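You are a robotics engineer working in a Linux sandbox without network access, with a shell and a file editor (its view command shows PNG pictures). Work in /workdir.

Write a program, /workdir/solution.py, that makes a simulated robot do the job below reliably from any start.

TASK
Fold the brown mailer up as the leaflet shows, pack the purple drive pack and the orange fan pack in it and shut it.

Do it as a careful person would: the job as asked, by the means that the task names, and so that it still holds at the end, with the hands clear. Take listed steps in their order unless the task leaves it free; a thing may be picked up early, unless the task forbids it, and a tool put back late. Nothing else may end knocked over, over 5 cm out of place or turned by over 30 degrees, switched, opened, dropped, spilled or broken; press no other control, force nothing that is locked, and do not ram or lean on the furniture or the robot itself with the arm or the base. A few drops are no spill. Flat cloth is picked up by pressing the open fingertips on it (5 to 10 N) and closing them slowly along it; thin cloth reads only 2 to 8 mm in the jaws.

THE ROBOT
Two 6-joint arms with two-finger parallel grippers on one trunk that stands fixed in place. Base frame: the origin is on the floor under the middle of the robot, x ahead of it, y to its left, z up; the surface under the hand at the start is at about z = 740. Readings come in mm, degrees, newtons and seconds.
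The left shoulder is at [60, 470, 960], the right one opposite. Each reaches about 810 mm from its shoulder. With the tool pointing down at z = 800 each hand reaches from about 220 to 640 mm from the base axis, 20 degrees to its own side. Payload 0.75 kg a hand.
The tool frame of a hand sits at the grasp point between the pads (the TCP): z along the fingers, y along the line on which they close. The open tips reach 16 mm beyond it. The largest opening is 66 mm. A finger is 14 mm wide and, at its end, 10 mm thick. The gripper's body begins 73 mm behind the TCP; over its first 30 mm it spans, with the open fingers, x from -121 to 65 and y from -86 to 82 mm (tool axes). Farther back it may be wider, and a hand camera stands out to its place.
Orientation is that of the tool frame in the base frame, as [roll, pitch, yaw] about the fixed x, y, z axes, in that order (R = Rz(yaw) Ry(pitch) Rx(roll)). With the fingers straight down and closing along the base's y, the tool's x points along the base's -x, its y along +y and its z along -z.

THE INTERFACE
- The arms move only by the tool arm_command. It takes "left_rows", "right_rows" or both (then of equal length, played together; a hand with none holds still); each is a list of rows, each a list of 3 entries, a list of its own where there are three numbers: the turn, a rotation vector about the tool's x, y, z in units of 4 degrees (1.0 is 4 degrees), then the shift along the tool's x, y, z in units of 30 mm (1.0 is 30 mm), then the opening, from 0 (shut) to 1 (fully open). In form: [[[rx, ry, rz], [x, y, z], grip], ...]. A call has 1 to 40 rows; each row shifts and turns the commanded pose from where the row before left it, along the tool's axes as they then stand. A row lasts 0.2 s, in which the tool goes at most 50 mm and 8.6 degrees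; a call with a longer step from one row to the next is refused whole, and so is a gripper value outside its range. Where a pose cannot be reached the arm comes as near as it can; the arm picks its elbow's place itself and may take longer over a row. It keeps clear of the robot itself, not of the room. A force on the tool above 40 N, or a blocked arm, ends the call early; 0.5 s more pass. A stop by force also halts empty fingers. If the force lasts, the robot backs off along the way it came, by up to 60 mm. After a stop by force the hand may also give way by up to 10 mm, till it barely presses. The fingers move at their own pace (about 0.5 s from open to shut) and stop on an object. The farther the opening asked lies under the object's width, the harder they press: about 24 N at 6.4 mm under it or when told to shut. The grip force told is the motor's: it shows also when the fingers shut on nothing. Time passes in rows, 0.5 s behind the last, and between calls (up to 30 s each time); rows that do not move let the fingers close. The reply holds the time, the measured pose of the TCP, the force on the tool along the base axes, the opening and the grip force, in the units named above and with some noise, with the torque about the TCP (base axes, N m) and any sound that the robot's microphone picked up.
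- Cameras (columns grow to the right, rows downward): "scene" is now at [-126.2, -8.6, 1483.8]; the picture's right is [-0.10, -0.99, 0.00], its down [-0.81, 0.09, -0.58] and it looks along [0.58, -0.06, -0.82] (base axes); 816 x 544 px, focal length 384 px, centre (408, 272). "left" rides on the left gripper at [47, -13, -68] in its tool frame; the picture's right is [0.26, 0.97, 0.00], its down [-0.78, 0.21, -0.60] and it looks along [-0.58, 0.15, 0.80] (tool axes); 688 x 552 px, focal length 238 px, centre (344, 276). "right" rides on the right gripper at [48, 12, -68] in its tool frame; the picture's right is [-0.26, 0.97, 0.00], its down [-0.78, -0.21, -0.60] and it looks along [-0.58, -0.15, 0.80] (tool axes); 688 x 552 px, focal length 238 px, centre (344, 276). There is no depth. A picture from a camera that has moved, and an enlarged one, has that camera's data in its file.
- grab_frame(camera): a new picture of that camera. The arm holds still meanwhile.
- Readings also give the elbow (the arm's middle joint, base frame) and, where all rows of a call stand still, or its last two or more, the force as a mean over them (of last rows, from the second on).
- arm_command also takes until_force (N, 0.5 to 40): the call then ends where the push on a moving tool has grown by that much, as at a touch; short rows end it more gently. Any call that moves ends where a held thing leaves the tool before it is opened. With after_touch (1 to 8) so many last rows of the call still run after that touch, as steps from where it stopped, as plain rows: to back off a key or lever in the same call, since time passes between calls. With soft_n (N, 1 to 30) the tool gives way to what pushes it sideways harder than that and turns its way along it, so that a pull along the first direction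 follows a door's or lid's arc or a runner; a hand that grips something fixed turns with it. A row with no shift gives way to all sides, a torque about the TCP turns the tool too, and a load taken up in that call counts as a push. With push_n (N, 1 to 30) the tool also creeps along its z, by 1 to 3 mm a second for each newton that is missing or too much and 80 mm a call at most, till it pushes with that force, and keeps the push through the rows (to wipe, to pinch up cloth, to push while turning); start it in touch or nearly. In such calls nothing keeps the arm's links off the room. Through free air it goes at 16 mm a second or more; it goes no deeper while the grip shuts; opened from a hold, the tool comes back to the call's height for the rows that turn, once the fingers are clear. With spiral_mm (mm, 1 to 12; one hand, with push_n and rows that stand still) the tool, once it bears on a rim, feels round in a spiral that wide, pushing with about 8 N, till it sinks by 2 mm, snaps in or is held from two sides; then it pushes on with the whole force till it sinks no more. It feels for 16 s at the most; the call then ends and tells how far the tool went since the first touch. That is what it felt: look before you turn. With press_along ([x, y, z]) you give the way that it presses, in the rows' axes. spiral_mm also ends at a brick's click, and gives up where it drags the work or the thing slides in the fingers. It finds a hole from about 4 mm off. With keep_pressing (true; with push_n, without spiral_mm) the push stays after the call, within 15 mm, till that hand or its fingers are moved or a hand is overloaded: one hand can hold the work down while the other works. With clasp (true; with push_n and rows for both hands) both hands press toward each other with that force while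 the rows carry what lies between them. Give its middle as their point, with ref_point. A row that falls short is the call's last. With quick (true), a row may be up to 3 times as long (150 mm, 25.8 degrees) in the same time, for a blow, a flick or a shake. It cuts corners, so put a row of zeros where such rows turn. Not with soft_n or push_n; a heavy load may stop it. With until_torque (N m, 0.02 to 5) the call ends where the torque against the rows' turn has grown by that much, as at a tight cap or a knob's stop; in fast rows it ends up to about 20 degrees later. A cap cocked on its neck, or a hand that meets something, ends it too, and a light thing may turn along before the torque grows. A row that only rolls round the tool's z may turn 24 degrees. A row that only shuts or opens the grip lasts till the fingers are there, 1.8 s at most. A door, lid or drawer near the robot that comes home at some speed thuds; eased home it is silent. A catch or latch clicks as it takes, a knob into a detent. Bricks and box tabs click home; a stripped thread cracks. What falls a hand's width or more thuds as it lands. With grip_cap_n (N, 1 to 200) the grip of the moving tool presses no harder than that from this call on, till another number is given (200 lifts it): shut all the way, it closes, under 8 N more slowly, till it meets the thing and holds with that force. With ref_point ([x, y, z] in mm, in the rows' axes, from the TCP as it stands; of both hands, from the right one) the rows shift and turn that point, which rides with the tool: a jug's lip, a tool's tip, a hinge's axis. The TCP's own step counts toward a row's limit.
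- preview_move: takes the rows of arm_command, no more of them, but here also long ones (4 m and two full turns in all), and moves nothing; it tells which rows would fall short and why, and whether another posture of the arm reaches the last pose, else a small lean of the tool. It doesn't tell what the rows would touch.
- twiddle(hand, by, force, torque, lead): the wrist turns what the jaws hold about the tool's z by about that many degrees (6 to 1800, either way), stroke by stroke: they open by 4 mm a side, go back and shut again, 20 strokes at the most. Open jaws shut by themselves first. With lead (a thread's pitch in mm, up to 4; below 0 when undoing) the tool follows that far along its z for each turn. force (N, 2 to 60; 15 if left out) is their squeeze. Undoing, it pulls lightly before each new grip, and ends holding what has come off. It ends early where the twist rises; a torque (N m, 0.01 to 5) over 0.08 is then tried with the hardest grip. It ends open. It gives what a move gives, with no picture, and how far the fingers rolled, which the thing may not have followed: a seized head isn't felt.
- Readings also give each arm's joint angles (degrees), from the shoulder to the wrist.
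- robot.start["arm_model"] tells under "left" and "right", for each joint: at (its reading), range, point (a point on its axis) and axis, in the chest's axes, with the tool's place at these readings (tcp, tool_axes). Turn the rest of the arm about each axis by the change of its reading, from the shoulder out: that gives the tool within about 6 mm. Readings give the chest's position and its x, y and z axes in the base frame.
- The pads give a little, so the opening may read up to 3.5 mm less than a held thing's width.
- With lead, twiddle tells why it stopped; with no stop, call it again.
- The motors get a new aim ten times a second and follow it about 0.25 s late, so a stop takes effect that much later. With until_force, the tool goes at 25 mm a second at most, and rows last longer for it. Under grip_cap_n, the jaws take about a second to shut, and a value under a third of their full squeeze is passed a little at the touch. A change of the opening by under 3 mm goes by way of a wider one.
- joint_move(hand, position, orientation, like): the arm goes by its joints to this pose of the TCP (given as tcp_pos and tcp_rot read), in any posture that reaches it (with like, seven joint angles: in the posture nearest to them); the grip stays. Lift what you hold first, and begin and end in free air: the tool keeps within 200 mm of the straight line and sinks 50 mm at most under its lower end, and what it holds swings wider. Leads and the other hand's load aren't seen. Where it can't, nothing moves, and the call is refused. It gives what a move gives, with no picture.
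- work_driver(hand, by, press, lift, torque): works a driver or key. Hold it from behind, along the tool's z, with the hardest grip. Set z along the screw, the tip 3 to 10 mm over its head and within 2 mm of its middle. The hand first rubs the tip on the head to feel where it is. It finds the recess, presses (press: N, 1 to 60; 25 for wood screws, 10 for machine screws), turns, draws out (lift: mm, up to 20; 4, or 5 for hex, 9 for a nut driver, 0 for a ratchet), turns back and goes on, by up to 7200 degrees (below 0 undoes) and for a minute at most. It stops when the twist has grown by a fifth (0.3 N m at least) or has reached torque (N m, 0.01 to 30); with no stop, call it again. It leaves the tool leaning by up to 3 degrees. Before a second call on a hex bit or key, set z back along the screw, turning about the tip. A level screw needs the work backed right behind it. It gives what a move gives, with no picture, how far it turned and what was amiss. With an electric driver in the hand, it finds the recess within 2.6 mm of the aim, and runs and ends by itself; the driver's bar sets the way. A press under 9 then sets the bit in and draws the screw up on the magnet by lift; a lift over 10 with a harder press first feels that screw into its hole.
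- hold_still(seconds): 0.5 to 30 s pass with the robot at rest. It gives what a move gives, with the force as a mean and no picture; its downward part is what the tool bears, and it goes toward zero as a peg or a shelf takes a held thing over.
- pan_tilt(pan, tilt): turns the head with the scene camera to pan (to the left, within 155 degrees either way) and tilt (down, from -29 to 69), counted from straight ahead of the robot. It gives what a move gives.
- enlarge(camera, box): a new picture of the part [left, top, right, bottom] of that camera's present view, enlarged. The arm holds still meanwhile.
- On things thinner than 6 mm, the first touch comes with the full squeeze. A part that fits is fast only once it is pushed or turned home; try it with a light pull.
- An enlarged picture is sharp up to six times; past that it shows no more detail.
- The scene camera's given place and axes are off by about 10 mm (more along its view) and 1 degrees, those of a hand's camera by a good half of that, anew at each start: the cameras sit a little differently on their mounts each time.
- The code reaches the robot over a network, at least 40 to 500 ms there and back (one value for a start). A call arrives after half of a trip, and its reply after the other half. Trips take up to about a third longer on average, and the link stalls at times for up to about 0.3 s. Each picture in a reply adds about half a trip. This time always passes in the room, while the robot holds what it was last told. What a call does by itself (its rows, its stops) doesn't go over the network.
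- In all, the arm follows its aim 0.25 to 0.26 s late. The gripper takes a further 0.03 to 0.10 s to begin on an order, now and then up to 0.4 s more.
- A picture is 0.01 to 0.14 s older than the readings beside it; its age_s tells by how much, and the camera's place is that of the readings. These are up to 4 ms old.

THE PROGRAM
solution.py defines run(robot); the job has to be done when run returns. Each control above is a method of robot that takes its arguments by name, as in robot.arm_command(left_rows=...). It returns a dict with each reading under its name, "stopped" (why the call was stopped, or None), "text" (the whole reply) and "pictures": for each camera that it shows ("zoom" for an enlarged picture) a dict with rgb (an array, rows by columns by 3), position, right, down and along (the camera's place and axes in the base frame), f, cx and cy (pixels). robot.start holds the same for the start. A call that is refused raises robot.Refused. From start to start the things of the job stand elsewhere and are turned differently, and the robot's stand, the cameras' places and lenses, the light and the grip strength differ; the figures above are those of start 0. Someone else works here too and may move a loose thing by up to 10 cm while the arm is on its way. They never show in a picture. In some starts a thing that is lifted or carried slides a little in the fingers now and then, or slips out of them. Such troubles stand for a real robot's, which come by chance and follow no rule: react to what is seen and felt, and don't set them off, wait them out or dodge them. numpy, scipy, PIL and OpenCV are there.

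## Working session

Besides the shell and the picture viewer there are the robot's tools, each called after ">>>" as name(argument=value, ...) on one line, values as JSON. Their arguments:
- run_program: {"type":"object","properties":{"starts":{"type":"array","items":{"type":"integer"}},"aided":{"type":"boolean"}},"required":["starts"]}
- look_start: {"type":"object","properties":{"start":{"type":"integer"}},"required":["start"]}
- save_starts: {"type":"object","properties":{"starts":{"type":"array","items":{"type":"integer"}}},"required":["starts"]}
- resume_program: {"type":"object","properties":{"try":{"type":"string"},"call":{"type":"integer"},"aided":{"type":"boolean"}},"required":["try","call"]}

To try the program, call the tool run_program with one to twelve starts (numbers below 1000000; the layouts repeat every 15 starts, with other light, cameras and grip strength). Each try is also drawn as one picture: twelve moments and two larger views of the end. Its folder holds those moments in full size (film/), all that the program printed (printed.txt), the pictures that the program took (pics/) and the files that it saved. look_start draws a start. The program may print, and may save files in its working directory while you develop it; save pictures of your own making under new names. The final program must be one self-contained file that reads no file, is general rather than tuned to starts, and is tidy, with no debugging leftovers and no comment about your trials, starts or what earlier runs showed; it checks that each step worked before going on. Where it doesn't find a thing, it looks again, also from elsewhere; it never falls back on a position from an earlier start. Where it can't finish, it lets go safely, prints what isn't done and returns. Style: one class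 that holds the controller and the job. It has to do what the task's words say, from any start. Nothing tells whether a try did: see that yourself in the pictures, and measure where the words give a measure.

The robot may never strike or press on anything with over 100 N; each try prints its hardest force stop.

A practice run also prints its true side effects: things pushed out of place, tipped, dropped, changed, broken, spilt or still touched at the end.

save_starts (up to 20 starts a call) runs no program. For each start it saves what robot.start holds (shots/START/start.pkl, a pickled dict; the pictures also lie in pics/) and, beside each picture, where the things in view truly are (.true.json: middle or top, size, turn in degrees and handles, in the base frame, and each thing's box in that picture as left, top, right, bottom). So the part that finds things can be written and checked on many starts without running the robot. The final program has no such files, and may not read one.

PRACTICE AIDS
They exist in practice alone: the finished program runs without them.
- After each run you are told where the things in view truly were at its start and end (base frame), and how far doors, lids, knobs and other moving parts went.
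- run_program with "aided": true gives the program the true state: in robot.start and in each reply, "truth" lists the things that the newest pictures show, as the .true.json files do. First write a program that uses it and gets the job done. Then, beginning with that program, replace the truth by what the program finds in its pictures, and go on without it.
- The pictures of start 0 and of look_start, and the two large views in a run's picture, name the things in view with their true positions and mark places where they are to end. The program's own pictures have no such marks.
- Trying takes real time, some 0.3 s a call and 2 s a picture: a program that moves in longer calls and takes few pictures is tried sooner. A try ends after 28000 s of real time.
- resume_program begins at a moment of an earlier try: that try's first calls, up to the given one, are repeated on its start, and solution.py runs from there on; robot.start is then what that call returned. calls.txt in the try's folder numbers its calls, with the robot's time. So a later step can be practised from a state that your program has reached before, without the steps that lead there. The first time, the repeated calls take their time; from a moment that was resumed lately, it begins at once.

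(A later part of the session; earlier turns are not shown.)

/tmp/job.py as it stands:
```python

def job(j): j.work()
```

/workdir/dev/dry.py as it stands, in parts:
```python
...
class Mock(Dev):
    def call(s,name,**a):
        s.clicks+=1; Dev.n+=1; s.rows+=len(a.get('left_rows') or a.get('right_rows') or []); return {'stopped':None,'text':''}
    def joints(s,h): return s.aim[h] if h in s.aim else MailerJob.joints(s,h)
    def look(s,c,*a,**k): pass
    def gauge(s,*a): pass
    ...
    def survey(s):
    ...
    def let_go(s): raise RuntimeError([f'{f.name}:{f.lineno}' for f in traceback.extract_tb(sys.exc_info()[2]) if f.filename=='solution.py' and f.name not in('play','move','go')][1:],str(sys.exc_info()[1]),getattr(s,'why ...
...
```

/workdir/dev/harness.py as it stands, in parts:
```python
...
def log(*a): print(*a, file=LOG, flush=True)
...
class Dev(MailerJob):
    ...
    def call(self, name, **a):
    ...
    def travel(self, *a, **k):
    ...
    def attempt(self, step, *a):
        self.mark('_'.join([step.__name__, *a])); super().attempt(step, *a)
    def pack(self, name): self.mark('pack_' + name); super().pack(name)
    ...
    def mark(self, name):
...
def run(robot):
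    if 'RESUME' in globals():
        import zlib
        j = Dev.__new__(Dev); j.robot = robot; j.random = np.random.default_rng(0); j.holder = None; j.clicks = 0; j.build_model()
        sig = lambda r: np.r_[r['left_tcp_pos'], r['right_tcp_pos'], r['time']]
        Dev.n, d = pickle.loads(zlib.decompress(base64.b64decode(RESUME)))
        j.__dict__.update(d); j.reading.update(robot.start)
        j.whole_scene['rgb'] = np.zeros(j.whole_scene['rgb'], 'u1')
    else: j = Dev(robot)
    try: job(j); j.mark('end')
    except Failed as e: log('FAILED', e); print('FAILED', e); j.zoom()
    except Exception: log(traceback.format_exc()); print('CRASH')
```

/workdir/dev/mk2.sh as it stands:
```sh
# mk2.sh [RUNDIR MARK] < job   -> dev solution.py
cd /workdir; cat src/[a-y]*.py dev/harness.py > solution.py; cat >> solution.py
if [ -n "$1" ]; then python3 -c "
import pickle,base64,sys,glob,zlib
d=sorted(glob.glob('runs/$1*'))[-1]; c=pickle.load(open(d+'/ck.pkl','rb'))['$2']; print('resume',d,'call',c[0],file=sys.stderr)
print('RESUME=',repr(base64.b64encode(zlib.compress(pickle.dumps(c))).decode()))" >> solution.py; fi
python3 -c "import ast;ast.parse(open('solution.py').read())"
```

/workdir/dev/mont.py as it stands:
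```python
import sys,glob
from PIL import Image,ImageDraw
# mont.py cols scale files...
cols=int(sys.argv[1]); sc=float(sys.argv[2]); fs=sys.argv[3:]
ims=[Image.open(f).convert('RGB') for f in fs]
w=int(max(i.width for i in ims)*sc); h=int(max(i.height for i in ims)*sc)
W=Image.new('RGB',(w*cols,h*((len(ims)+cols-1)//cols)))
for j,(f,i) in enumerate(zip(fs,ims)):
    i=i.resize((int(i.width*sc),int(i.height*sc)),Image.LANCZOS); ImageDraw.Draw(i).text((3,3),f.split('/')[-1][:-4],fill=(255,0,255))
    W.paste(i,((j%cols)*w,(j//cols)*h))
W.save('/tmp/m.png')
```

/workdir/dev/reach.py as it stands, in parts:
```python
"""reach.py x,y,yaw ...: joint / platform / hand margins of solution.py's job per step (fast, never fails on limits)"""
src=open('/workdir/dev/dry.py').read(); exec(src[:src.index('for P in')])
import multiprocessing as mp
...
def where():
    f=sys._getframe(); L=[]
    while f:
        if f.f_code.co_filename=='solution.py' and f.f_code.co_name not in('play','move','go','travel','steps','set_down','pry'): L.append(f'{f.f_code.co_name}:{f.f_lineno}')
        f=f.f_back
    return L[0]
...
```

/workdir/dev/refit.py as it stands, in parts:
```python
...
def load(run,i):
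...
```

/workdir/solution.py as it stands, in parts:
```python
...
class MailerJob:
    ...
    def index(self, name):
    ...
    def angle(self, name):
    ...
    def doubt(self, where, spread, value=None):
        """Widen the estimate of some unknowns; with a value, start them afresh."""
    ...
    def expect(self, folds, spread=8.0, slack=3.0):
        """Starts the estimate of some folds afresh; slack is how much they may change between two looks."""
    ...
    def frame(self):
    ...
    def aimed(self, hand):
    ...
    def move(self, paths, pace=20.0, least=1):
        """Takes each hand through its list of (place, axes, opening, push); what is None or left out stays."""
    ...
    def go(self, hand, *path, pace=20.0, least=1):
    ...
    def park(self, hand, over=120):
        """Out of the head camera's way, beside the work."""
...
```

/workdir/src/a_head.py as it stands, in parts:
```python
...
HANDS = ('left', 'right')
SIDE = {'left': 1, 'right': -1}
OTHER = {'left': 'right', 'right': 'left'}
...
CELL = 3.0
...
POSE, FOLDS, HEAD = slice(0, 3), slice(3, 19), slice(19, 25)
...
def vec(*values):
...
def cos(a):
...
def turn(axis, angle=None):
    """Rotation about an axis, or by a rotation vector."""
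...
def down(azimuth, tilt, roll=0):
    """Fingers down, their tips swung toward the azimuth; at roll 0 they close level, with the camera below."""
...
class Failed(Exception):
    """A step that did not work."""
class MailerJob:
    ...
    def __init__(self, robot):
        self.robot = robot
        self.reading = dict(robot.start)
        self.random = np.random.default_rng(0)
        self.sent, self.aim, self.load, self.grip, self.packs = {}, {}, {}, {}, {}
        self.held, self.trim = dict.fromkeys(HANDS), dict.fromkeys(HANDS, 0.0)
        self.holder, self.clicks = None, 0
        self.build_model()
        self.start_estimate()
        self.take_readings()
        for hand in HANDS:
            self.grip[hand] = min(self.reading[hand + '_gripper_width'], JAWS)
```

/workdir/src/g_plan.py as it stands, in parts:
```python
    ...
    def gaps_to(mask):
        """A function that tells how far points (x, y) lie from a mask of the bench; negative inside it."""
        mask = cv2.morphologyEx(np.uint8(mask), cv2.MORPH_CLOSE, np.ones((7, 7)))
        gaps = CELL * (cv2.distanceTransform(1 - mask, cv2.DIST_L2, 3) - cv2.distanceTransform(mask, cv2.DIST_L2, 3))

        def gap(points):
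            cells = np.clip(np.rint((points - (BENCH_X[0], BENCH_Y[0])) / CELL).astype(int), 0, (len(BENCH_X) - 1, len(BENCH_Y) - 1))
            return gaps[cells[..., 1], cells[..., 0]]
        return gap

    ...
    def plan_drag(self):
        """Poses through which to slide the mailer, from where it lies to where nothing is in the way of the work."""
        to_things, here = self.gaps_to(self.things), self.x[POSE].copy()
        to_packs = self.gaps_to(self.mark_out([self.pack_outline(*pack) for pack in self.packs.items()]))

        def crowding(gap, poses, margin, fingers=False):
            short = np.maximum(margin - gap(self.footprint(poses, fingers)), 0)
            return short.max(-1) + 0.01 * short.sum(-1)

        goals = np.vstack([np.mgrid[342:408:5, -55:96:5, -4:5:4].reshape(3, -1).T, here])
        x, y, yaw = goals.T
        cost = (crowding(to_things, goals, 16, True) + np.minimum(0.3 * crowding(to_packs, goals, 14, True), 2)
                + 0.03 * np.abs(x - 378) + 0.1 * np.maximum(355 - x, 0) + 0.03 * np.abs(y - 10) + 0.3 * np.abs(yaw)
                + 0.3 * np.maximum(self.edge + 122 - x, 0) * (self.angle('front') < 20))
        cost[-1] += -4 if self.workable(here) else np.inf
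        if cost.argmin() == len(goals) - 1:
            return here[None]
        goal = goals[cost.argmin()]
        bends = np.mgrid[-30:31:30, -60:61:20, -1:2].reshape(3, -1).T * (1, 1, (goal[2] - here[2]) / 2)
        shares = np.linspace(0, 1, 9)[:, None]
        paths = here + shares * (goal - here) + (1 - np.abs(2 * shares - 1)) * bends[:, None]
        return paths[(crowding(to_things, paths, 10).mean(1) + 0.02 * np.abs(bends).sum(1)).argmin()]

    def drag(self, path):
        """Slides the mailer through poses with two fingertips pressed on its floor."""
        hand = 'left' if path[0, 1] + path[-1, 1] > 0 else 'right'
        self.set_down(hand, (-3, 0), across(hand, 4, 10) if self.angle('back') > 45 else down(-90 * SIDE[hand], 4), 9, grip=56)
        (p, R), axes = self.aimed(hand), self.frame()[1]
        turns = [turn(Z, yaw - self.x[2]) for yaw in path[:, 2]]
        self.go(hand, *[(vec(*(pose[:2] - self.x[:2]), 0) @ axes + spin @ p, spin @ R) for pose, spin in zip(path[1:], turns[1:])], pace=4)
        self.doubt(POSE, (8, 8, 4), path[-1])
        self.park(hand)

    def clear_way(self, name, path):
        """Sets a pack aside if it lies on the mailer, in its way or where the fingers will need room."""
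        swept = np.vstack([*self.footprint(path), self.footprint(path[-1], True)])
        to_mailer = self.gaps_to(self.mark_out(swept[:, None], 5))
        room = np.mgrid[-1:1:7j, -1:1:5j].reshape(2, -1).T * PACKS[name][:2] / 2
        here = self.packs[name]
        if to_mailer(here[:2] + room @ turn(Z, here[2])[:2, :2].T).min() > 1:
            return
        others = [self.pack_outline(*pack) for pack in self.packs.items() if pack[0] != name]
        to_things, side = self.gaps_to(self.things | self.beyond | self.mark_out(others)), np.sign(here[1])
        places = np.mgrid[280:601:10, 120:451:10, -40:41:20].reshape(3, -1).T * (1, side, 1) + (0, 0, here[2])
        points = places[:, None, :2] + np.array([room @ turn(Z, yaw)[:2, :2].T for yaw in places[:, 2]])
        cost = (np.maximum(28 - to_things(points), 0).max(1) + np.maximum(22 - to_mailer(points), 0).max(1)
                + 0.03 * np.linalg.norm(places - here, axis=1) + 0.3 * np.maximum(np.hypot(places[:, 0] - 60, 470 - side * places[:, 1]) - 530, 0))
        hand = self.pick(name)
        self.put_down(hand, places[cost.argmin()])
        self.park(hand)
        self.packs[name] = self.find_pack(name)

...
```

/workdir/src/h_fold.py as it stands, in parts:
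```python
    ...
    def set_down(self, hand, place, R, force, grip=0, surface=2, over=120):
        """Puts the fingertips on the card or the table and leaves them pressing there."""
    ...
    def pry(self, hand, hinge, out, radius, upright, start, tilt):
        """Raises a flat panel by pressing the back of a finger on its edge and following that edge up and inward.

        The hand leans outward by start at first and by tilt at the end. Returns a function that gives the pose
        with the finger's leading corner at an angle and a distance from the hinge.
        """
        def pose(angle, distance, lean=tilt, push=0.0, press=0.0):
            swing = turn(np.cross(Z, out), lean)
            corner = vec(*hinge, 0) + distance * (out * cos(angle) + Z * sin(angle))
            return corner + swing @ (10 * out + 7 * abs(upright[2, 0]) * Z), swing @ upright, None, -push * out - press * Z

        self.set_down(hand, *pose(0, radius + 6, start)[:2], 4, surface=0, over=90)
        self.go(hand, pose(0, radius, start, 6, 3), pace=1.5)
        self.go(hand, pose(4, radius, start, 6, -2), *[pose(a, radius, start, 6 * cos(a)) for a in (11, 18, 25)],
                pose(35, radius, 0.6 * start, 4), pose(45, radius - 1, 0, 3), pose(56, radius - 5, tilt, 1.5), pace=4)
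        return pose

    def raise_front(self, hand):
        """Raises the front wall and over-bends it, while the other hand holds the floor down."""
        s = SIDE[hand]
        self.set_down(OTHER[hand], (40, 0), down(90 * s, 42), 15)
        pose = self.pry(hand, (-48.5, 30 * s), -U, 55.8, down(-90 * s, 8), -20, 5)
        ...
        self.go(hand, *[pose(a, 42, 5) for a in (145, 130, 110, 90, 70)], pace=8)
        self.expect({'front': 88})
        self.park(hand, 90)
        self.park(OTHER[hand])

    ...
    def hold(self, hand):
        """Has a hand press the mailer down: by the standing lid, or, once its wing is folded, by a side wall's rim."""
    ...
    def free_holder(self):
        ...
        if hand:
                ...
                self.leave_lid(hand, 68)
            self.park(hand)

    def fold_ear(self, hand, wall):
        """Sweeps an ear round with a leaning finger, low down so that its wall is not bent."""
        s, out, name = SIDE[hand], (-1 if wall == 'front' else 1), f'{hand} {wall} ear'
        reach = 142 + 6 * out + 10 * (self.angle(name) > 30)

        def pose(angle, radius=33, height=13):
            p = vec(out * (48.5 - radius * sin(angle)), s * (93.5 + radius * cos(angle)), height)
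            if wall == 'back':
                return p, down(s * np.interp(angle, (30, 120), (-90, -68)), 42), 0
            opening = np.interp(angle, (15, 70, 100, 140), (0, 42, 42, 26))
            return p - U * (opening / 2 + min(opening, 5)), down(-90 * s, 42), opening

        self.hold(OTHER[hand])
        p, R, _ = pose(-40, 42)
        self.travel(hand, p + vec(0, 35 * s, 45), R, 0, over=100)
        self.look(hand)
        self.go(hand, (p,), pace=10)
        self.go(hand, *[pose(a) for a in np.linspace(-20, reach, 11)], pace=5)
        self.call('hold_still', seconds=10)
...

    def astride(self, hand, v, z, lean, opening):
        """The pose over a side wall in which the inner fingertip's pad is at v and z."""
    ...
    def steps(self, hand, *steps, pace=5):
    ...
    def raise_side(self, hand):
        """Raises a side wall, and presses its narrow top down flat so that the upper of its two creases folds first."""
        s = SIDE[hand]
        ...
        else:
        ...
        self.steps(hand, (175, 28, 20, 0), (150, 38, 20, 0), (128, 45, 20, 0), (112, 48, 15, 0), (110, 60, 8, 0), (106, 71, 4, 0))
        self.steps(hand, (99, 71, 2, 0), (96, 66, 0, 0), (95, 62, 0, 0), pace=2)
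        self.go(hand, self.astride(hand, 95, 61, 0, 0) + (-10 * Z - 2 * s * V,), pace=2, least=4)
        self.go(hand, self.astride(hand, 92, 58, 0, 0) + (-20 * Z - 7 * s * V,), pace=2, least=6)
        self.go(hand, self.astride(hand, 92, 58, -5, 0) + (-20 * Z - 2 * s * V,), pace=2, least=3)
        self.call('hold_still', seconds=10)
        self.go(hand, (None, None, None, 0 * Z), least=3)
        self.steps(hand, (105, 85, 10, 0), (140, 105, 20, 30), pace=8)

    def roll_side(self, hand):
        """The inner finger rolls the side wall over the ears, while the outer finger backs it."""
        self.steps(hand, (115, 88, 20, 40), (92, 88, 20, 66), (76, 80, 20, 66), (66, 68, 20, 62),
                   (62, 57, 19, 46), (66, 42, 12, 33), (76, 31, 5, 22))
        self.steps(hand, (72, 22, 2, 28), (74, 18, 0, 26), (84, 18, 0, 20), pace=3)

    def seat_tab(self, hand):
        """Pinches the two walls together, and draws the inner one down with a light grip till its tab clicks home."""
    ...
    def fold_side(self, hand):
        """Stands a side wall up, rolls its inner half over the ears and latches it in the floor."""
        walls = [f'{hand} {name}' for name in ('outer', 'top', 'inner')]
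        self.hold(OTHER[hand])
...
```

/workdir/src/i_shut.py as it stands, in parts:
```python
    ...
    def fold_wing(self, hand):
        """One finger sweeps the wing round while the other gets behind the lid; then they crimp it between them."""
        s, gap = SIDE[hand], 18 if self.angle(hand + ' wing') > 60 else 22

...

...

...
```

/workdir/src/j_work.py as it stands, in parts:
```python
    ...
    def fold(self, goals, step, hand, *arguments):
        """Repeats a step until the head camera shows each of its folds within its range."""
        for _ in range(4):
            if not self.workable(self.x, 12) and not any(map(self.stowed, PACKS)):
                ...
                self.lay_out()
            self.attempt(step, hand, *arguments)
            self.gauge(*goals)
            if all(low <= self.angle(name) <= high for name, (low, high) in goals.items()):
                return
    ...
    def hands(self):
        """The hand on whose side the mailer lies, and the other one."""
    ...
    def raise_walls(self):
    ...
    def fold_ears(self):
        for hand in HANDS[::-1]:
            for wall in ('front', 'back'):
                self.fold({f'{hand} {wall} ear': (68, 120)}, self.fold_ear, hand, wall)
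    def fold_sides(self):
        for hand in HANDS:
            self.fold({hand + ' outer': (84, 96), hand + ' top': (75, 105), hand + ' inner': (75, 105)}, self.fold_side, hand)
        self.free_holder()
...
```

```bash
cd /workdir; awk '/== fold_ear_right_front call/,/== fold_ear_left_front call/' /tmp/l.txt | grep -v NOFIT; grep -h "fe=" runs/03[78]_start10/log.txt | cut -c1-150 | head -20; python3 - <<'EOF'
import pickle
for v in pickle.load(open('/workdir/runs/049_start13/views.pkl','rb'))[50:76]: print(v['i'],v['camera'][0],round(v['A'].get('front',0)),round(v['x'][3]),round(v['A'].get('left front ear',0)),end=' | ')
EOF
```

```text
== fold_ear_right_front call 180 t=503
#185 v56 scene 0.79/418 pose[343.7 -49.   -0.7] d[0. 0. 0.] | base[2 1 1] -0 | EST Lfe=0 Rfe=0
#185 v57 left 0.65/102 pose[343.7 -47.8  -0.7] d[ 0.   1.2 -0. ] | base[2 0 1] -0 | EST Lfe=0 Rfe=0
#186 l[ 81  68 105] e[-0.9 -1.1 -0.3] F[-1  0  1] w30.0 | 
#187 l[ 81  68 105] e[0.2 0.1 1. ] F[0 1 0] w1.3 | base[2 0 1] -0 lid=-17
#188 l[ 81  68 105] e[1.1 0.1 0.5] F[1 0 4] w1.7 | base[2 0 1] -0
#189 l[ 69  68 107] e[-0.6  0.2  0.1] F[ 0 -1 10] w1.7 | base[2 0 1] -0 B=92 lid=-26
#193 v58 right 0.79/85 pose[342.9 -46.5  -1.2] d[-0.8  1.3 -0.5] | base[ 3 -1  1] 0 | EST lid=-22 Lfe=0 Rfe=0
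#194 r[ -75 -126   13] e[1.4 3.  2. ] F[-1 -1  1] w0.0 | 
#195 r[-44 -70  13] e[1.1 0.8 1.3] F[0 0 1] w27.2 | base[ 3 -1  1] 0 F=84 Rfe=148
#197 r[ -24 -154   60] e[ 0.4  0.4 -0.8] F[ 0  0 -1] w11.9 | base[ 3 -1  1] 0 Rfe=86
#200 v59 scene 0.84/403 pose[343.8 -47.4  -1.1] d[ 0.9 -0.9  0.1] | base[ 2 -1  1] 0 | EST Lfe=0
== fold_ear_right_back call 200 t=571
#203 v60 right 0.75/123 pose[343.8 -47.1  -0.9] d[-0.   0.3  0.2] | base[ 2 -1  1] -0 | EST Lfe=0
#204 r[  75 -126   13] e[0.8 0.3 0.7] F[0 0 1] w0.0 | 
#205 r[ 31 -66  13] e[ 1.6 -4.7 -1.8] F[-3 -5  1] w0.0 | base[3 1 1] 1 B=89 lid=-22 Rbe=162 Rw=-4
#207 r[  13 -154   60] e[-0.2 -0.3 -2.3] F[-2 -1 -1] w0.0 | base[2 1 1] 1 Rfe=69 Rbe=96 Rw=-1
#210 v61 scene 0.82/414 pose[344.4 -45.7  -0.5] d[0.6 1.4 0.3] | base[2 0 1] 1 F=78 | EST Lfe=0 Rfe=88
== fold_ear_left_front call 210 t=616
#53 v2 scene 0.88 pose[393.1  12.1  -5.9] d[ 1.2  1.2 -0. ] | base[ 0 -5  1] -0 Lfe=-13 | EST F=90
#74 v5 right 0.68 pose[391.9  11.9  -6.7] d[-1.7 -0.2 -0.8] | base[ 2 -5  1] 1 F=89 Lfe=-13 Lw=45 Rfe=-13 
#90 v6 scene 0.87 pose[398.3   9.2  -4.5] d[ 6.3 -2.7  2.1] | base[ 0 -5  1] -0 Lfe=-13 Lw=-1 | EST B=82 lid=-16
#94 v7 left 0.59 pose[398.5   9.6  -4.6] d[ 0.3  0.4 -0. ] | base[ 0 -6  1] -0 F=89 B=84 lid=-20 Lfe=-13 Lbe=-1 Lw=-1 
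#98 v8 scene 0.86 pose[400.3   9.1  -4.6] d[ 1.8 -0.5 -0. ] | base[ 0 -5  1] -0 F=89 B=94 lid=-27 Lfe=-13 Lbe=-1 Rbe=-1 | EST lid=-23
#109 v10 right 0.76 pose[399.2   7.1  -4.7] d[-0.2 -0.1 -0. ] | base[ 1 -2  1] -0 B=92 lid=-26 Lbe=-1 Rfe=-13 Rbe=88 | EST Rbe=79
#116 v11 scene 0.79 pose[399.3   8.1  -4.7] d[ 0.1  1.  -0. ] | base[ 1 -3  1] -0 F=79 B=92 lid=-26 Lfe=-13 Rbe=88 Rw=-1 | EST F=90 Rfe=83 Rbe=81
#123 v12 scene 0.64 pose[401.8   6.6  -4.5] d[ 2.5 -1.5  0.2] | base[-2 -3  1] 1 Lfe=-13 Rw=-1 | EST F=90 lid=-22 Rfe=83 Rbe=81
#127 v13 right 0.46 pose[401.9   4.3  -4.4] d[ 0.2 -2.4  0.2] | base[-2  0  1] 0 F=79 B=84 lid=-18 Rfe=85 Rbe=88 Rw=-1 | EST F=91 B=89 lid=-22 Rbe=81
#131 v14 scene 0.79 pose[401.4   5.   -4.8] d[-0.6  0.7 -0.4] | base[ 1 -1  1] -0 F=79 B=87 lid=-21 Rfe=85 Rbe=88 | EST F=91 Rbe=82
#134 v15 left 0.57 pose[401.3   5.1  -4.8] d[-0.   0.1  0. ] | base[ 1 -1  1] -0 B=87 lid=-21 Rfe=85 Rbe=88 | EST F=91 Rbe=82
#142 v16 left 0.83 pose[401.3   4.7  -4.7] d[-0.  -0.4  0. ] | base[ 0 -1  1] -0 B=86 lid=-20 Lfe=-13 Lbe=87 Rfe=85 Rbe=88 | EST F=91 Lbe=73 Rbe=82
#149 v17 scene 0.81 pose[403.4   1.9  -4.6] d[ 2.1 -2.8  0.1] | base[1 0 1] -0 F=80 B=87 lid=-21 Lbe=87 Rfe=85 Rbe=88 | EST F=91 Lfe=82 Lbe=83 Rbe=82
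#153 v18 left 0.80 pose[403.5   2.1  -4.6] d[ 0.1  0.1 -0. ] | base[1 0 1] -0 B=87 lid=-22 Lfe=84 Rfe=85 Rbe=88 | EST F=91 Lbe=83 Rbe=82
#159 l[ 1 88 31] e[0. 0. 0.] F[ 3 -3  1] w17.1 | base[ 2 -1  1] -0 F=80 B=86 lid=-21 Lfe=90 Lbe=90 Lo=90 Lt=32 Li=128 Rbe=88
#96 v0 left 0.59 pose[398.7  10.5  -4.7] d[ 0.5  1.3 -0.1] | base[-1 -6  1] -0 F=89 B=83 lid=-19 Lfe=-13 Lbe=-1 
#100 v1 scene 0.85 pose[399.8  10.1  -4.9] d[ 1.1 -0.4 -0.3] | base[ 0 -6  1] -0 F=89 B=93 lid=-27 Lfe=-13 Lbe=-1 Rbe=-1 | EST lid=-23
#111 v3 right 0.75 pose[398.7   7.9  -5. ] d[-0.2 -0.2 -0. ] | base[ 1 -3  1] 0 B=92 lid=-26 Lbe=-1 Rfe=-13 Rbe=88 | EST Rbe=92
#112 r[ -75 -126   13] e[0.3 1.8 1.5] F[-1  0  1] w0.0 | base[ 1 -3  1] 0 F=89 B=92 lid=-26 Lbe=-1 Rfe=-13 Rbe=88
#113 r[-44 -70  13] e[-0.   0.1  0.4] F[ 0 -1  0] w27.6 | base[ 1 -3  1] 0 F=84 B=92 lid=-26 Lbe=-1 Rfe=147 Rbe=88
50 s 90 92 -17 | 51 l 90 92 -17 | 52 r 90 92 -17 | 53 l 90 90 -17 | 54 s 88 89 -17 | 55 l 88 89 -17 | 56 s 88 89 -17 | 57 l 88 89 -17 | 58 r 88 89 -17 | 59 s 84 86 -17 | 60 r 84 85 -17 | 61 s 78 80 -16 | 62 r 78 80 -16 | 63 s 78 80 -16 | 64 r 78 80 -16 | 65 l 78 80 -16 | 66 s 78 81 1 | 67 r 79 81 1 | 68 s 79 81 1 | 69 r 79 81 1 | 70 l 79 81 1 | 71 s 84 86 88 | 72 l 84 86 88 | 73 s 78 80 71 | 74 l 78 80 71 | 75 s 83 83 89 | 
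```

```bash
cd /workdir; R=runs/049_start13; python3 dev/mont.py 3 .6 $R/v043.jpg $R/v050.jpg $R/v063.jpg $R/v065.jpg $R/v075.jpg $R/v042.jpg
```

```text
(no output)
```

View /tmp/m.png

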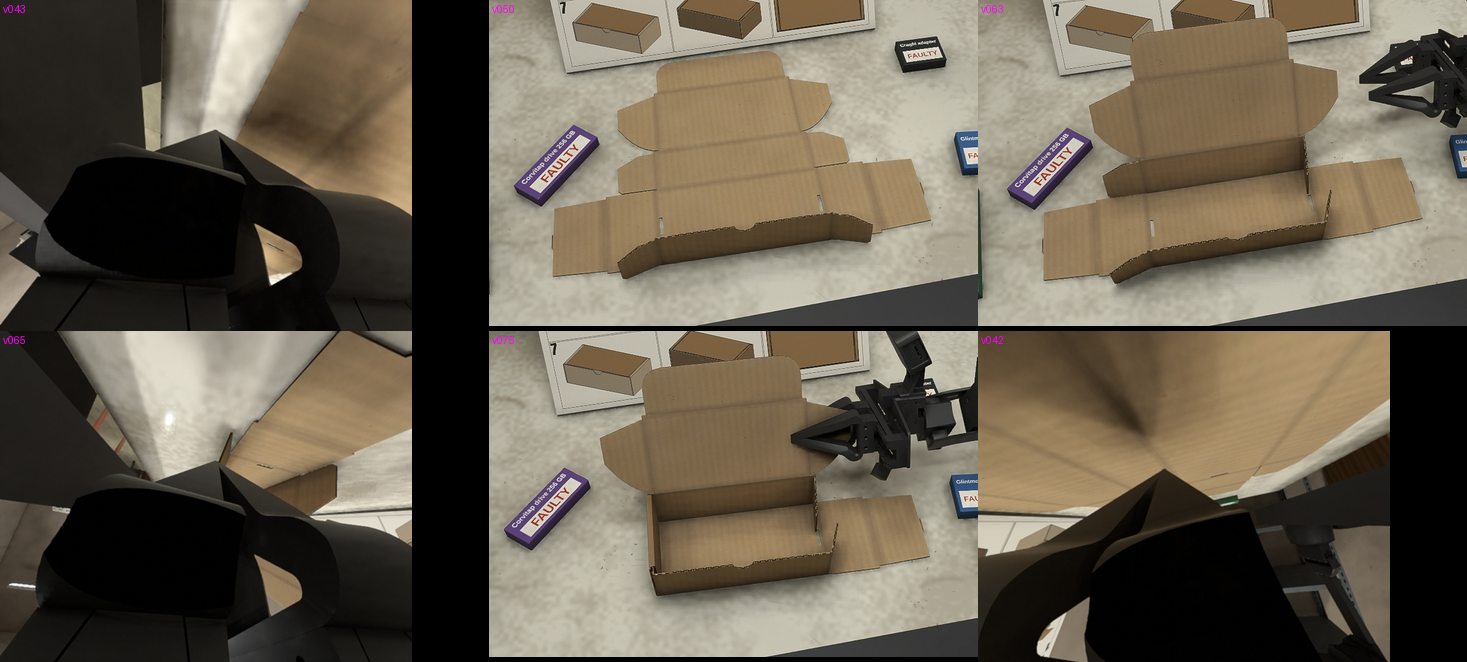

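```bash
cd /workdir; python3 - <<'EOF'
def sub(f,a,b,n=1):
    s=open(f).read(); assert s.count(a)>=1,(f,a); open(f,'w').write(s.replace(a,b))
f='src/g_plan.py'; s=open(f).read()
a=s.index('    def drag('); b=s.index('    def clear_way')
s=s[:a]+'''    def drag(self, path):
        """Slides the mailer through poses: by its lid if that stands, else with a finger of each hand pressed on it."""
        standing = self.angle('back') > 45
        if standing:
            self.hold(self.hands()[0])
        else:
            for hand, s in SIDE.items():
                self.set_down(hand, (70, 70 * s), turn(Z, -self.x[2]) @ down(-90 * s, 25), 7)
        axes, paths = self.frame()[1], {}
        spins = [turn(Z, yaw - self.x[2]) for yaw in path[1:, 2]]
        for hand in [self.holder] if standing else HANDS:
            p, R = self.aimed(hand)
            places = [vec(*(pose[:2] - self.x[:2]), 0) @ axes + spin @ p for pose, spin in zip(path[1:], spins)]
            paths[hand] = [(place, spin @ R, None, -Z) if standing else (place, R, None, 3 * step / np.hypot(np.linalg.norm(step), 1) - 7 * Z)
                           for place, spin, step in zip(places, spins, np.diff([p, *places], axis=0))]
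        self.move(paths, pace=4)
        self.doubt(POSE, (8, 8, 4), path[-1])
        if standing:
            self.free_holder()
        else:
            self.move({hand: [(None, None, None, -7 * Z)] for hand in HANDS}, least=2)
            for hand in HANDS:
                self.park(hand)

'''+s[b:]
s=s.replace('''        gaps = CELL * (cv2.distanceTransform(1 - mask, cv2.DIST_L2, 3) - cv2.distanceTransform(mask, cv2.DIST_L2, 3))
''','''        gaps = CELL * np.clip(cv2.distanceTransform(1 - mask, cv2.DIST_L2, 3) - cv2.distanceTransform(mask, cv2.DIST_L2, 3), -300, 300)
''')
s=s.replace("-55:96:5","-50:91:5")
open(f,'w').write(s)
f='src/h_fold.py'
sub(f,'''        self.go(hand, pose(0, radius, start, 6, 3), pace=1.5)
        self.go(hand, pose(4, radius, start, 6, -2), *[pose(a, radius, start, 6 * cos(a)) for a in (11, 18, 25)],
''','''        push = 8 + 2 * self.effort
        self.go(hand, pose(0, radius, start, push, 3), pace=1.5)
        self.go(hand, pose(4, radius, start, push, -2), *[pose(a, radius, start, push - (push - 5.5) * a / 25) for a in (11, 18, 25)],
''')
sub(f,"        self.expect({'front': 88})\n","        self.expect({'front': 88, 'left front ear': -15, 'right front ear': -15}, (8, 5, 5), (3, 1, 1))\n")
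sub(f,'''        p, R, _ = pose(-40, 42)
        self.travel(hand, p + vec(0, 35 * s, 45), R, 0, over=100)
        self.look(hand)
        self.go(hand, (p,), pace=10)
''','''        if wall == 'back':
            self.travel(hand, vec(75, 161 * s, 58), down(-90 * s, 42), 0, over=100)
            self.look(hand)
            self.go(hand, pose(-40, 42), pace=10)
        else:
            self.travel(hand, vec(-90, 140 * s, 70), down(-90 * s, 12), 0, over=100)
            self.look(hand)
            self.go(hand, (vec(-90, 127 * s, 28),), (vec(-71, 126 * s, 23), down(-90 * s, 22)), pace=7)
''')
sub(f,"reach = 142 + 6 * out + 10 * (self.angle(name) > 30)","reach = 139 + 3 * out + 10 * (30 < self.angle(name) < 75)")
s=open(f).read()
a=s.index("        self.steps(hand, (99, 71, 2, 0)"); b=s.index('    def roll_side')
s=s[:a]+'''        self.steps(hand, (99, 71, 2, 0), (96, 66, 0, 0), (95, 62, 0, 0), pace=2)
        self.press_top(hand, 10)

    def press_top(self, hand, seconds):
        s = SIDE[hand]
        self.go(hand, self.astride(hand, 95, 61, 0, 0) + (-10 * Z - 2 * s * V,), pace=2, least=4)
        self.go(hand, self.astride(hand, 92, 58, 0, 0) + (-20 * Z - 7 * s * V,), pace=2, least=6)
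        self.go(hand, self.astride(hand, 92, 58, -5, 0) + (-20 * Z - 2 * s * V,), pace=2, least=3)
        self.call('hold_still', seconds=seconds)
        self.go(hand, (None, None, None, 0 * Z), least=3)
        self.steps(hand, (105, 85, 10, 0), (140, 105, 20, 30), pace=8)

'''+s[b:]
a=s.index("        walls = [f'{hand}")
s=s[:a]+'''        walls, clicks = [f'{hand} {name}' for name in ('outer', 'top', 'inner')], self.clicks
        self.hold(OTHER[hand])
        self.raise_side(hand)
        self.expect(dict(zip(walls, (52, 56, 30))), 15)
        if self.clicks == clicks:
            self.roll_side(hand)
            self.seat_tab(hand)
            self.expect(dict(zip(walls, (80, 80, 80))), (15, 8, 15))
        if self.clicks == clicks:
            self.steps(hand, (95, 90, 0, 0), (95, 64, 0, 0))
            self.press_top(hand, 1)
        if self.clicks == clicks:
            raise Failed(f'the {hand} tab did not click home')
        self.expect(dict.fromkeys(walls + [hand + ' front ear', hand + ' back ear'], 90), 0.5, 0)
'''
s=s.replace('"""Raises a side wall, and presses its narrow top down flat so that the upper of its two creases folds first."""','"""Raises a side wall, and presses its narrow top down flat so that the lower of its two creases is folded."""')
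open(f,'w').write(s)
f='src/j_work.py'
sub(f,'''            self.park(hand)
        except Failed:
            self.let_go()
''','''            self.park(hand)
        except Failed:
            self.let_go()
            return False
        return True
''')
sub(f,"for _ in range(4):","for self.effort in range(4):")
sub(f,"            self.attempt(step, hand, *arguments)\n            self.gauge(*goals)\n            if all(","            done = self.attempt(step, hand, *arguments)\n            self.gauge(*goals)\n            if done and all(")
sub(f,"for wall in ('front', 'back')","for wall in ('back', 'front')")
sub(f,"{hand + ' outer': (84, 96), hand + ' top': (75, 105), hand + ' inner': (75, 105)}","{hand + ' outer': (84, 96)}")
sub('src/i_shut.py',"18 if self.angle(hand + ' wing') > 60 else 22","18 if 60 < self.angle(hand + ' wing') < 84 else 22")
sub('src/a_head.py',"self.holder, self.clicks = None, 0","self.holder, self.clicks, self.effort = None, 0, 0")
sub('dev/harness.py',"; super().attempt(step, *a)","; return super().attempt(step, *a)")
sub('dev/harness.py',"j.clicks = 0;","j.clicks = j.effort = 0;")
sub('dev/dry.py',"s.clicks+=1;","s.clicks+=sys._getframe(1).f_code.co_name=='squeeze' or sys._getframe(2).f_code.co_name=='squeeze';")
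EOF
cat > /tmp/job2.py <<'EOF'

def job(j):
    j.survey(); j.mark('drag'); path=np.linspace(j.x[:3],(360,np.clip(j.x[1],-50,90),0),9); j.drag(path)
    j.mark('front'); j.raise_walls(); j.fold_ears(); j.drag(np.linspace(j.x[:3],(380,20,3),9))
EOF
bash dev/mk2.sh < /tmp/job2.py; sed -i "s/if f.f_code.co_filename=='solution.py' and f.f_code.co_name not in('play','move','go','travel','steps','set_down','pry')/if f.f_code.co_filename=='solution.py' and f.f_code.co_name not in('play','move','go','travel','steps','set_down','pry','squeeze')/" dev/reach.py; time python3 dev/reach.py 398,115,30 289,-82,-14 291,47,-36 402,-7,-34 353,-73,28 321,50,31 | cut -c1-600
cat > dev/brief.sh <<'EOF'
# brief.sh RUN : key lines of all starts of a run
for d in /workdir/runs/$1_start*; do echo "#### $(basename $d): $(grep '^==' $d/log.txt | sed 's/== //; s/ call.*//; s/fold_//; s/raise_//; s/left/L/; s/right/R/' | tr '\n' ' ')"; grep -E "!!|Traceback|Error|FAILED|scan" $d/log.txt | grep -v "heard: click" | cut -c1-${W:-140} | head -${T:-12}; done
EOF
```

```text
(398, 115, 30) FAILED the right hand cannot reach [ 70. -70.  30.] ['drag', 'set_down'] 
(289, -82, -14)  
(291, 47, -36)  
(402, -7, -34)  
(353, -73, 28)  drag:1007 hands -8
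(321, 50, 31)  drag:1007 hands -8
real	0m18.964s
user	0m24.911s
sys	0m2.329s
```

```bash
cd /workdir; sed -i 's/self.set_down(hand, (70, 70 \* s), turn(Z, -self.x\[2\]) @ down(-90 \* s, 25), 7)/self.set_down(hand, (25, 72 * s), turn(Z, -self.x[2]) @ down(-90 * s, 35), 7)/' src/g_plan.py; bash dev/mk2.sh < /tmp/job2.py; python3 dev/reach.py 398,115,30 289,-82,-14 291,47,-36 402,-7,-34 353,-73,28 321,50,31 344,103,-23 334,105,-10| cut -c1-600;  bash dev/mk2.sh < /tmp/job.py
```

```text
(398, 115, 30)  
(289, -82, -14)  
(291, 47, -36)  
(402, -7, -34)  
(353, -73, 28)  
(321, 50, 31)  
(344, 103, -23)  
(334, 105, -10)  
```

>>> run_program(starts=[0,6,13,14], aided=true)

```text
start 0: the program ran to its end; ended at 518 s after 190 calls; force stops 0; side effects: none; picture: runs/050_start0/film.png
truly, at the start (base frame, mm): brown mailer middle [398.0, 115.0, 741.0], turned -60.0 degrees; purple drive pack middle [505.0, 321.0, 750.0], turned -168.0 degrees; brown mailer inside top [402.0, 117.0, 742.0], turned -60.0 degrees; orange fan pack middle [310.0, -160.0, 748.0], turned 126.0 degrees; brown mailer right front ear middle [391.0, -22.0, 741.0], turned to -0.0 degrees (shut 90.0, open 0.0); brown mailer front wall middle [332.0, 77.0, 741.0], turned to -0.0 degrees (shut 90.0, open 0.0); blue processor pack middle [395.0, -180.0, 748.0], turned -94.0 degrees; brown mailer right outer wall middle [460.0, 7.0, 741.0], turned to -0.0 degrees (shut 90.0, open 0.0); brown mailer right wall top middle [475.0, -19.0, 741.0], turned to -0.0 degrees (shut 90.0, open 0.0); brown mailer right inner wall middle [490.0, -45.0, 741.0], turned to -0.0 degrees (shut 90.0, open 0.0); brown mailer left front ear middle [277.0, 176.0, 741.0], turned to -0.0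 degrees (shut 90.0, open 0.0); black adapter pack middle [473.0, -166.0, 748.0], turned -85.0 degrees; brown mailer left wall top middle [322.0, 248.0, 741.0], turned to 0.0 degrees (shut 90.0, open 0.0); brown mailer left outer wall middle [337.0, 222.0, 741.0], turned to -0.0 degrees (shut 90.0, open 0.0); brown mailer left inner wall middle [307.0, 274.0, 741.0], turned to 0.0 degrees (shut 90.0, open 0.0); brown mailer left back ear middle [406.0, 251.0, 741.0], turned to 0.0 degrees (shut 90.0, open 0.0)
truly, at the end (base frame, mm): brown mailer middle [366.0, 89.0, 741.0], turned -81.0 degrees; purple drive pack middle [577.0, 447.0, 748.0], turned 151.0 degrees; brown mailer inside top [370.0, 90.0, 742.0], turned -81.0 degrees; orange fan pack middle [293.0, -201.0, 748.0], turned -164.0 degrees; thumb nut middle [386.0, -399.0, 766.0], turned -90.0 degrees; thumb nut middle [386.0, -363.0, 766.0], turned -90.0 degrees; thumb nut middle [386.0, -435.0, 766.0], turned -90.0 degrees; thumb nut middle [386.0, -327.0, 766.0], turned -90.0 degrees; new processor middle [386.0, -492.0, 758.0], turned -87.0 degrees; green memory pack middle [436.0, 395.0, 748.0], turned -4.0 degrees; white fan plug middle [478.0, -340.0, 758.0], turned -90.0 degrees; brown mailer left inner wall middle [336.0, 271.0, 741.0], turned to -0.0 degrees (shut 90.0, open 0.0); finned heatsink middle [486.0, -455.0, 758.0], turned -94.0 degrees; brown mailer left wall top middle [341.0, 242.0, 741.0], turned to -0.0 degrees (shut 90.0, open 0.0); brown mailer left outer wall middle [346.0, 212.0, 741.0], turned to 0.0 degrees (shut 90.0, open 0.0); fan lead middle [546.0, -364.0, 759.0]
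truly, parts that move: brown mailer right front ear turns from 90 (shut) to 0 (open) degrees: -0 at the start, -0 to 0.3 on the way, 0.3 at the end; brown mailer front wall turns from 90 (shut) to 0 (open) degrees: -0 at the start, -0 to 0.2 on the way, 0.2 at the end; brown mailer right outer wall turns from 90 (shut) to 0 (open) degrees: -0 at the start, -0 to 0.2 on the way, 0.1 at the end; brown mailer right wall top turns from 90 (shut) to 0 (open) degrees: -0 at the start, -0 to -0 on the way, -0 at the end; brown mailer right inner wall turns from 90 (shut) to 0 (open) degrees: -0 at the start, -0 to -0 on the way, -0 at the end; brown mailer left front ear turns from 90 (shut) to 0 (open) degrees: -0 at the start, -0 to 0.6 on the way, 0.5 at the end; brown mailer left wall top turns from 90 (shut) to 0 (open) degrees: 0 at the start, -0.1 to 0 on the way, -0 at the end; brown mailer left outer wall turns from 90 (shut) to 0 (open) degrees: -0 at the start, -0 to 0.1 on the way, 0 at the end
Not done: laying out the blank; raising the front and back walls; folding in the ears; latching the side walls; packing; folding the wings and the tuck; shutting the lid. Stopped because the mailer could not be slid to where both arms reach it.

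start 6: the program ran to its end; ended at 1578 s after 560 calls; force stops 2, the hardest at 40 N; side effects: none; picture: runs/050_start6/film.png
truly, at the start (base frame, mm): brown mailer middle [340.0, 0.0, 741.0], turned -106.0 degrees; purple drive pack middle [576.0, 233.0, 748.0], turned -84.0 degrees; brown mailer inside top [344.0, -1.0, 742.0], turned -106.0 degrees; orange fan pack middle [273.0, -220.0, 750.0], turned 67.0 degrees; brown mailer right back ear middle [379.0, -130.0, 741.0], turned to 0.0 degrees (shut 90.0, open 0.0); black adapter pack middle [411.0, -231.0, 748.0], turned -73.0 degrees; brown mailer right lid wing middle [456.0, -146.0, 741.0], turned to 0.0 degrees (shut 90.0, open 0.0); brown mailer right outer wall middle [305.0, -119.0, 741.0], turned to -0.0 degrees (shut 90.0, open 0.0); brown mailer right wall top middle [296.0, -148.0, 741.0], turned to -0.0 degrees (shut 90.0, open 0.0); brown mailer right inner wall middle [288.0, -176.0, 741.0], turned to -0.0 degrees (shut 90.0, open 0.0); brown mailer back wall middle [413.0, -21.0, 741.0], turned to -0.0 degrees (shut 90.0, open 0.0); brown mailer lid middle [485.0, -42.0, 741.0], turned to -0.0 degrees (shut 90.0, open 0.0); blue processor pack middle [346.0, -318.0, 748.0], turned -65.0 degrees; brown mailer right front ear middle [236.0, -88.0, 741.0], turned to -0.0 degrees (shut 90.0, open 0.0); brown mailer tuck flap middle [555.0, -63.0, 741.0], turned to -0.0 degrees (shut 90.0, open 0.0); brown mailer front wall middle [267.0, 22.0, 741.0], turned to 0.0 degrees (shut 90.0, open 0.0)
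truly, at the end (base frame, mm): brown mailer middle [367.0, 36.0, 741.0], turned -95.0 degrees; thumb nut middle [386.0, -427.0, 766.0], turned -90.0 degrees; thumb nut middle [386.0, -463.0, 766.0], turned -90.0 degrees; thumb nut middle [386.0, -499.0, 766.0], turned -90.0 degrees; blue processor pack middle [346.0, -318.0, 748.0], turned -65.0 degrees; green memory pack middle [393.0, 349.0, 748.0], turned 2.0 degrees; thumb nut middle [386.0, -535.0, 766.0], turned -90.0 degrees; white fan plug middle [478.0, -440.0, 758.0], turned -90.0 degrees; black adapter pack middle [411.0, -231.0, 748.0], turned -73.0 degrees; new processor middle [386.0, -592.0, 758.0], turned -87.0 degrees; brown mailer left wall top middle [376.0, 129.0, 797.0], turned to 90.2 degrees (shut 90.0, open 0.0); finned heatsink middle [486.0, -555.0, 758.0], turned -94.0 degrees; fan lead middle [546.0, -465.0, 759.0]; brown mailer left front ear middle [345.0, 132.0, 769.0], turned to 89.4 degrees (shut 90.0, open 0.0); brown mailer left outer wall middle [376.0, 132.0, 769.0], turned to 89.5 degrees (shut 90.0, open 0.0); brown mailer left inner wall middle [376.0, 126.0, 770.0], turned to 89.1 degrees (shut 90.0, open 0.0)
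truly, parts that move: brown mailer right back ear turns from 90 (shut) to 0 (open) degrees: 0 at the start, -1.2 to 159.1 on the way, 90 at the end; brown mailer right lid wing turns from 90 (shut) to 0 (open) degrees: 0 at the start, -12.4 to 158.2 on the way, 93.1 at the end; brown mailer right outer wall turns from 90 (shut) to 0 (open) degrees: -0 at the start, -0 to 90.6 on the way, 89.5 at the end; brown mailer right wall top turns from 90 (shut) to 0 (open) degrees: -0 at the start, -0 to 105.7 on the way, 90.3 at the end; brown mailer right inner wall turns from 90 (shut) to 0 (open) degrees: -0 at the start, -0 to 108.2 on the way, 89 at the end; brown mailer back wall turns from 90 (shut) to 0 (open) degrees: -0 at the start, -0 to 147.2 on the way, 91.4 at the end; brown mailer lid turns from 90 (shut) to 0 (open) degrees: -0 at the start, -44.1 to 91.1 on the way, 91.1 at the end; brown mailer right front ear turns from 90 (shut) to 0 (open) degrees: -0 at the start, -27.7 to 140.3 on the way, 89.4 at the end
The mailer is folded, packed and shut.

start 13: the program ran to its end; ended at 1821 s after 656 calls; force stops 3, the hardest at 40 N; side effects: none; picture: runs/050_start13/film.png
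truly, at the start (base frame, mm): brown mailer middle [289.0, -82.0, 741.0], turned -104.0 degrees; purple drive pack middle [450.0, 155.0, 748.0], turned -42.0 degrees; brown mailer inside top [293.0, -83.0, 742.0], turned -104.0 degrees; orange fan pack middle [286.0, -350.0, 748.0], turned 83.0 degrees; blue processor pack middle [369.0, -345.0, 748.0], turned -98.0 degrees; brown mailer left wall top middle [326.0, 67.0, 741.0], turned to -0.0 degrees (shut 90.0, open 0.0); brown mailer left inner wall middle [333.0, 96.0, 741.0], turned to -0.0 degrees (shut 90.0, open 0.0); brown mailer left outer wall middle [319.0, 38.0, 741.0], turned to -0.0 degrees (shut 90.0, open 0.0); brown mailer left back ear middle [389.0, 11.0, 741.0], turned to 0.0 degrees (shut 90.0, open 0.0); thumb nut middle [336.0, -527.0, 766.0], turned -90.0 degrees; brown mailer left front ear middle [244.0, 47.0, 741.0], turned to -0.0 degrees (shut 90.0, open 0.0); brown mailer left lid wing middle [463.0, -14.0, 741.0], turned to 0.0 degrees (shut 90.0, open 0.0); white fan plug middle [428.0, -540.0, 758.0], turned -90.0 degrees; thumb nut middle [336.0, -563.0, 766.0], turned -90.0 degrees; brown mailer right lid wing middle [411.0, -224.0, 741.0], turned to 0.0 degrees (shut 90.0, open 0.0); black adapter pack middle [538.0, -321.0, 748.0], turned -91.0 degrees
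truly, at the end (base frame, mm): brown mailer middle [350.0, -23.0, 741.0], turned -95.0 degrees; purple drive pack middle [359.0, -1.0, 750.0], turned -94.0 degrees; brown mailer inside top [354.0, -23.0, 742.0], turned -95.0 degrees; orange fan pack middle [349.0, -80.0, 750.0], turned 176.0 degrees; blue processor pack middle [369.0, -345.0, 748.0], turned -98.0 degrees; thumb nut middle [336.0, -527.0, 766.0], turned -90.0 degrees; green memory pack middle [366.0, 254.0, 748.0], turned 4.0 degrees; thumb nut middle [336.0, -563.0, 766.0], turned -90.0 degrees; white fan plug middle [428.0, -540.0, 758.0], turned -90.0 degrees; thumb nut middle [336.0, -599.0, 766.0], turned -90.0 degrees; black adapter pack middle [538.0, -321.0, 748.0], turned -91.0 degrees; thumb nut middle [336.0, -635.0, 766.0], turned -90.0 degrees; brown mailer right wall top middle [341.0, -116.0, 797.0], turned to 88.6 degrees (shut 90.0, open 0.0); fan lead middle [496.0, -565.0, 759.0]; brown mailer right lid wing middle [338.0, -108.0, 784.0], turned to 92.9 degrees (shut 90.0, open 0.0); brown mailer right outer wall middle [341.0, -118.0, 769.0], turned to 89.5 degrees (shut 90.0, open 0.0)
truly, parts that move: brown mailer left wall top turns from 90 (shut) to 0 (open) degrees: -0 at the start, -0.1 to 101.5 on the way, 88.6 at the end; brown mailer left inner wall turns from 90 (shut) to 0 (open) degrees: -0 at the start, -0.1 to 107.7 on the way, 90.6 at the end; brown mailer left outer wall turns from 90 (shut) to 0 (open) degrees: -0 at the start, -0 to 90.7 on the way, 89.5 at the end; brown mailer left back ear turns from 90 (shut) to 0 (open) degrees: 0 at the start, -7.8 to 161.1 on the way, 89.5 at the end; brown mailer left front ear turns from 90 (shut) to 0 (open) degrees: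 -0 at the start, -32.5 to 147.7 on the way, 89.4 at the end; brown mailer left lid wing turns from 90 (shut) to 0 (open) degrees: 0 at the start, -7.8 to 158.6 on the way, 94 at the end; brown mailer right lid wing turns from 90 (shut) to 0 (open) degrees: 0 at the start, -23.3 to 156 on the way, 92.9 at the end; brown mailer right back ear turns from 90 (shut) to 0 (open) degrees: 0 at the start, -18.9 to 154.4 on the way, 89.3 at the end
The mailer is folded, packed and shut.

start 14: the program ran to its end; ended at 1370 s after 516 calls; force stops 1, the hardest at 40 N; side effects: none; picture: runs/050_start14/film.png
truly, at the start (base frame, mm): brown mailer middle [291.0, 47.0, 741.0], turned -126.0 degrees; purple drive pack middle [486.0, 275.0, 748.0], turned -27.0 degrees; brown mailer inside top [294.0, 45.0, 742.0], turned -126.0 degrees; orange fan pack middle [272.0, -300.0, 748.0], turned -11.0 degrees; brown mailer right lid wing middle [351.0, -130.0, 741.0], turned to 0.0 degrees (shut 90.0, open 0.0); brown mailer right back ear middle [284.0, -89.0, 741.0], turned to 0.0 degrees (shut 90.0, open 0.0); brown mailer lid middle [414.0, -42.0, 741.0], turned to -0.0 degrees (shut 90.0, open 0.0); brown mailer back wall middle [353.0, 2.0, 741.0], turned to -0.0 degrees (shut 90.0, open 0.0); brown mailer right outer wall middle [218.0, -53.0, 741.0], turned to -0.0 degrees (shut 90.0, open 0.0); brown mailer left inner wall middle [399.0, 196.0, 741.0], turned to -0.0 degrees (shut 90.0, open 0.0); brown mailer right wall top middle [200.0, -77.0, 741.0], turned to -0.0 degrees (shut 90.0, open 0.0); brown mailer left wall top middle [382.0, 172.0, 741.0], turned to -0.0 degrees (shut 90.0, open 0.0); brown mailer left front ear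 middle [298.0, 184.0, 741.0], turned to -0.0 degrees (shut 90.0, open 0.0); brown mailer left outer wall middle [364.0, 147.0, 741.0], turned to -0.0 degrees (shut 90.0, open 0.0); brown mailer tuck flap middle [472.0, -85.0, 741.0], turned to -0.0 degrees (shut 90.0, open 0.0); brown mailer right inner wall middle [183.0, -101.0, 741.0], turned to -0.0 degrees (shut 90.0, open 0.0)
truly, at the end (base frame, mm): brown mailer middle [384.0, -59.0, 741.0], turned -65.0 degrees; purple drive pack middle [486.0, 275.0, 748.0], turned -27.0 degrees; brown mailer inside top [387.0, -57.0, 742.0], turned -65.0 degrees; orange fan pack middle [272.0, -300.0, 748.0], turned -11.0 degrees; thumb nut middle [336.0, -427.0, 766.0], turned -90.0 degrees; thumb nut middle [336.0, -463.0, 766.0], turned -90.0 degrees; thumb nut middle [336.0, -499.0, 766.0], turned -90.0 degrees; white fan plug middle [428.0, -440.0, 758.0], turned -90.0 degrees; blue processor pack middle [368.0, -323.0, 748.0], turned -97.0 degrees; thumb nut middle [336.0, -535.0, 766.0], turned -90.0 degrees; green memory pack middle [266.0, 266.0, 748.0], turned 31.0 degrees; fan lead middle [496.0, -465.0, 759.0]; finned heatsink middle [436.0, -555.0, 758.0], turned -94.0 degrees; new processor middle [336.0, -592.0, 758.0], turned -87.0 degrees; brown mailer right wall top middle [439.0, -177.0, 787.0], turned to 47.7 degrees (shut 90.0, open 0.0); brown mailer right inner wall middle [429.0, -155.0, 802.0], turned to 53.6 degrees (shut 90.0, open 0.0)
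truly, parts that move: brown mailer right lid wing turns from 90 (shut) to 0 (open) degrees: 0 at the start, -4.1 to 0.6 on the way, -0.2 at the end; brown mailer right back ear turns from 90 (shut) to 0 (open) degrees: 0 at the start, -1.2 to 157.3 on the way, 88.5 at the end; brown mailer lid turns from 90 (shut) to 0 (open) degrees: -0 at the start, -44.2 to 7 on the way, -24.3 at the end; brown mailer back wall turns from 90 (shut) to 0 (open) degrees: -0 at the start, -0.1 to 146.7 on the way, 82 at the end; brown mailer right outer wall turns from 90 (shut) to 0 (open) degrees: -0 at the start, -0 to 90.6 on the way, 52.6 at the end; brown mailer left inner wall turns from 90 (shut) to 0 (open) degrees: -0 at the start, -0.1 to 108.5 on the way, 93.4 at the end; brown mailer right wall top turns from 90 (shut) to 0 (open) degrees: -0 at the start, -0 to 104.1 on the way, 47.7 at the end; brown mailer left wall top turns from 90 (shut) to 0 (open) degrees: -0 at the start, -0.1 to 101.9 on the way, 85.9 at the end
Not done: latching the side walls; packing; folding the wings and the tuck; shutting the lid. Stopped because the mailer could not be slid to where both arms reach it.
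```

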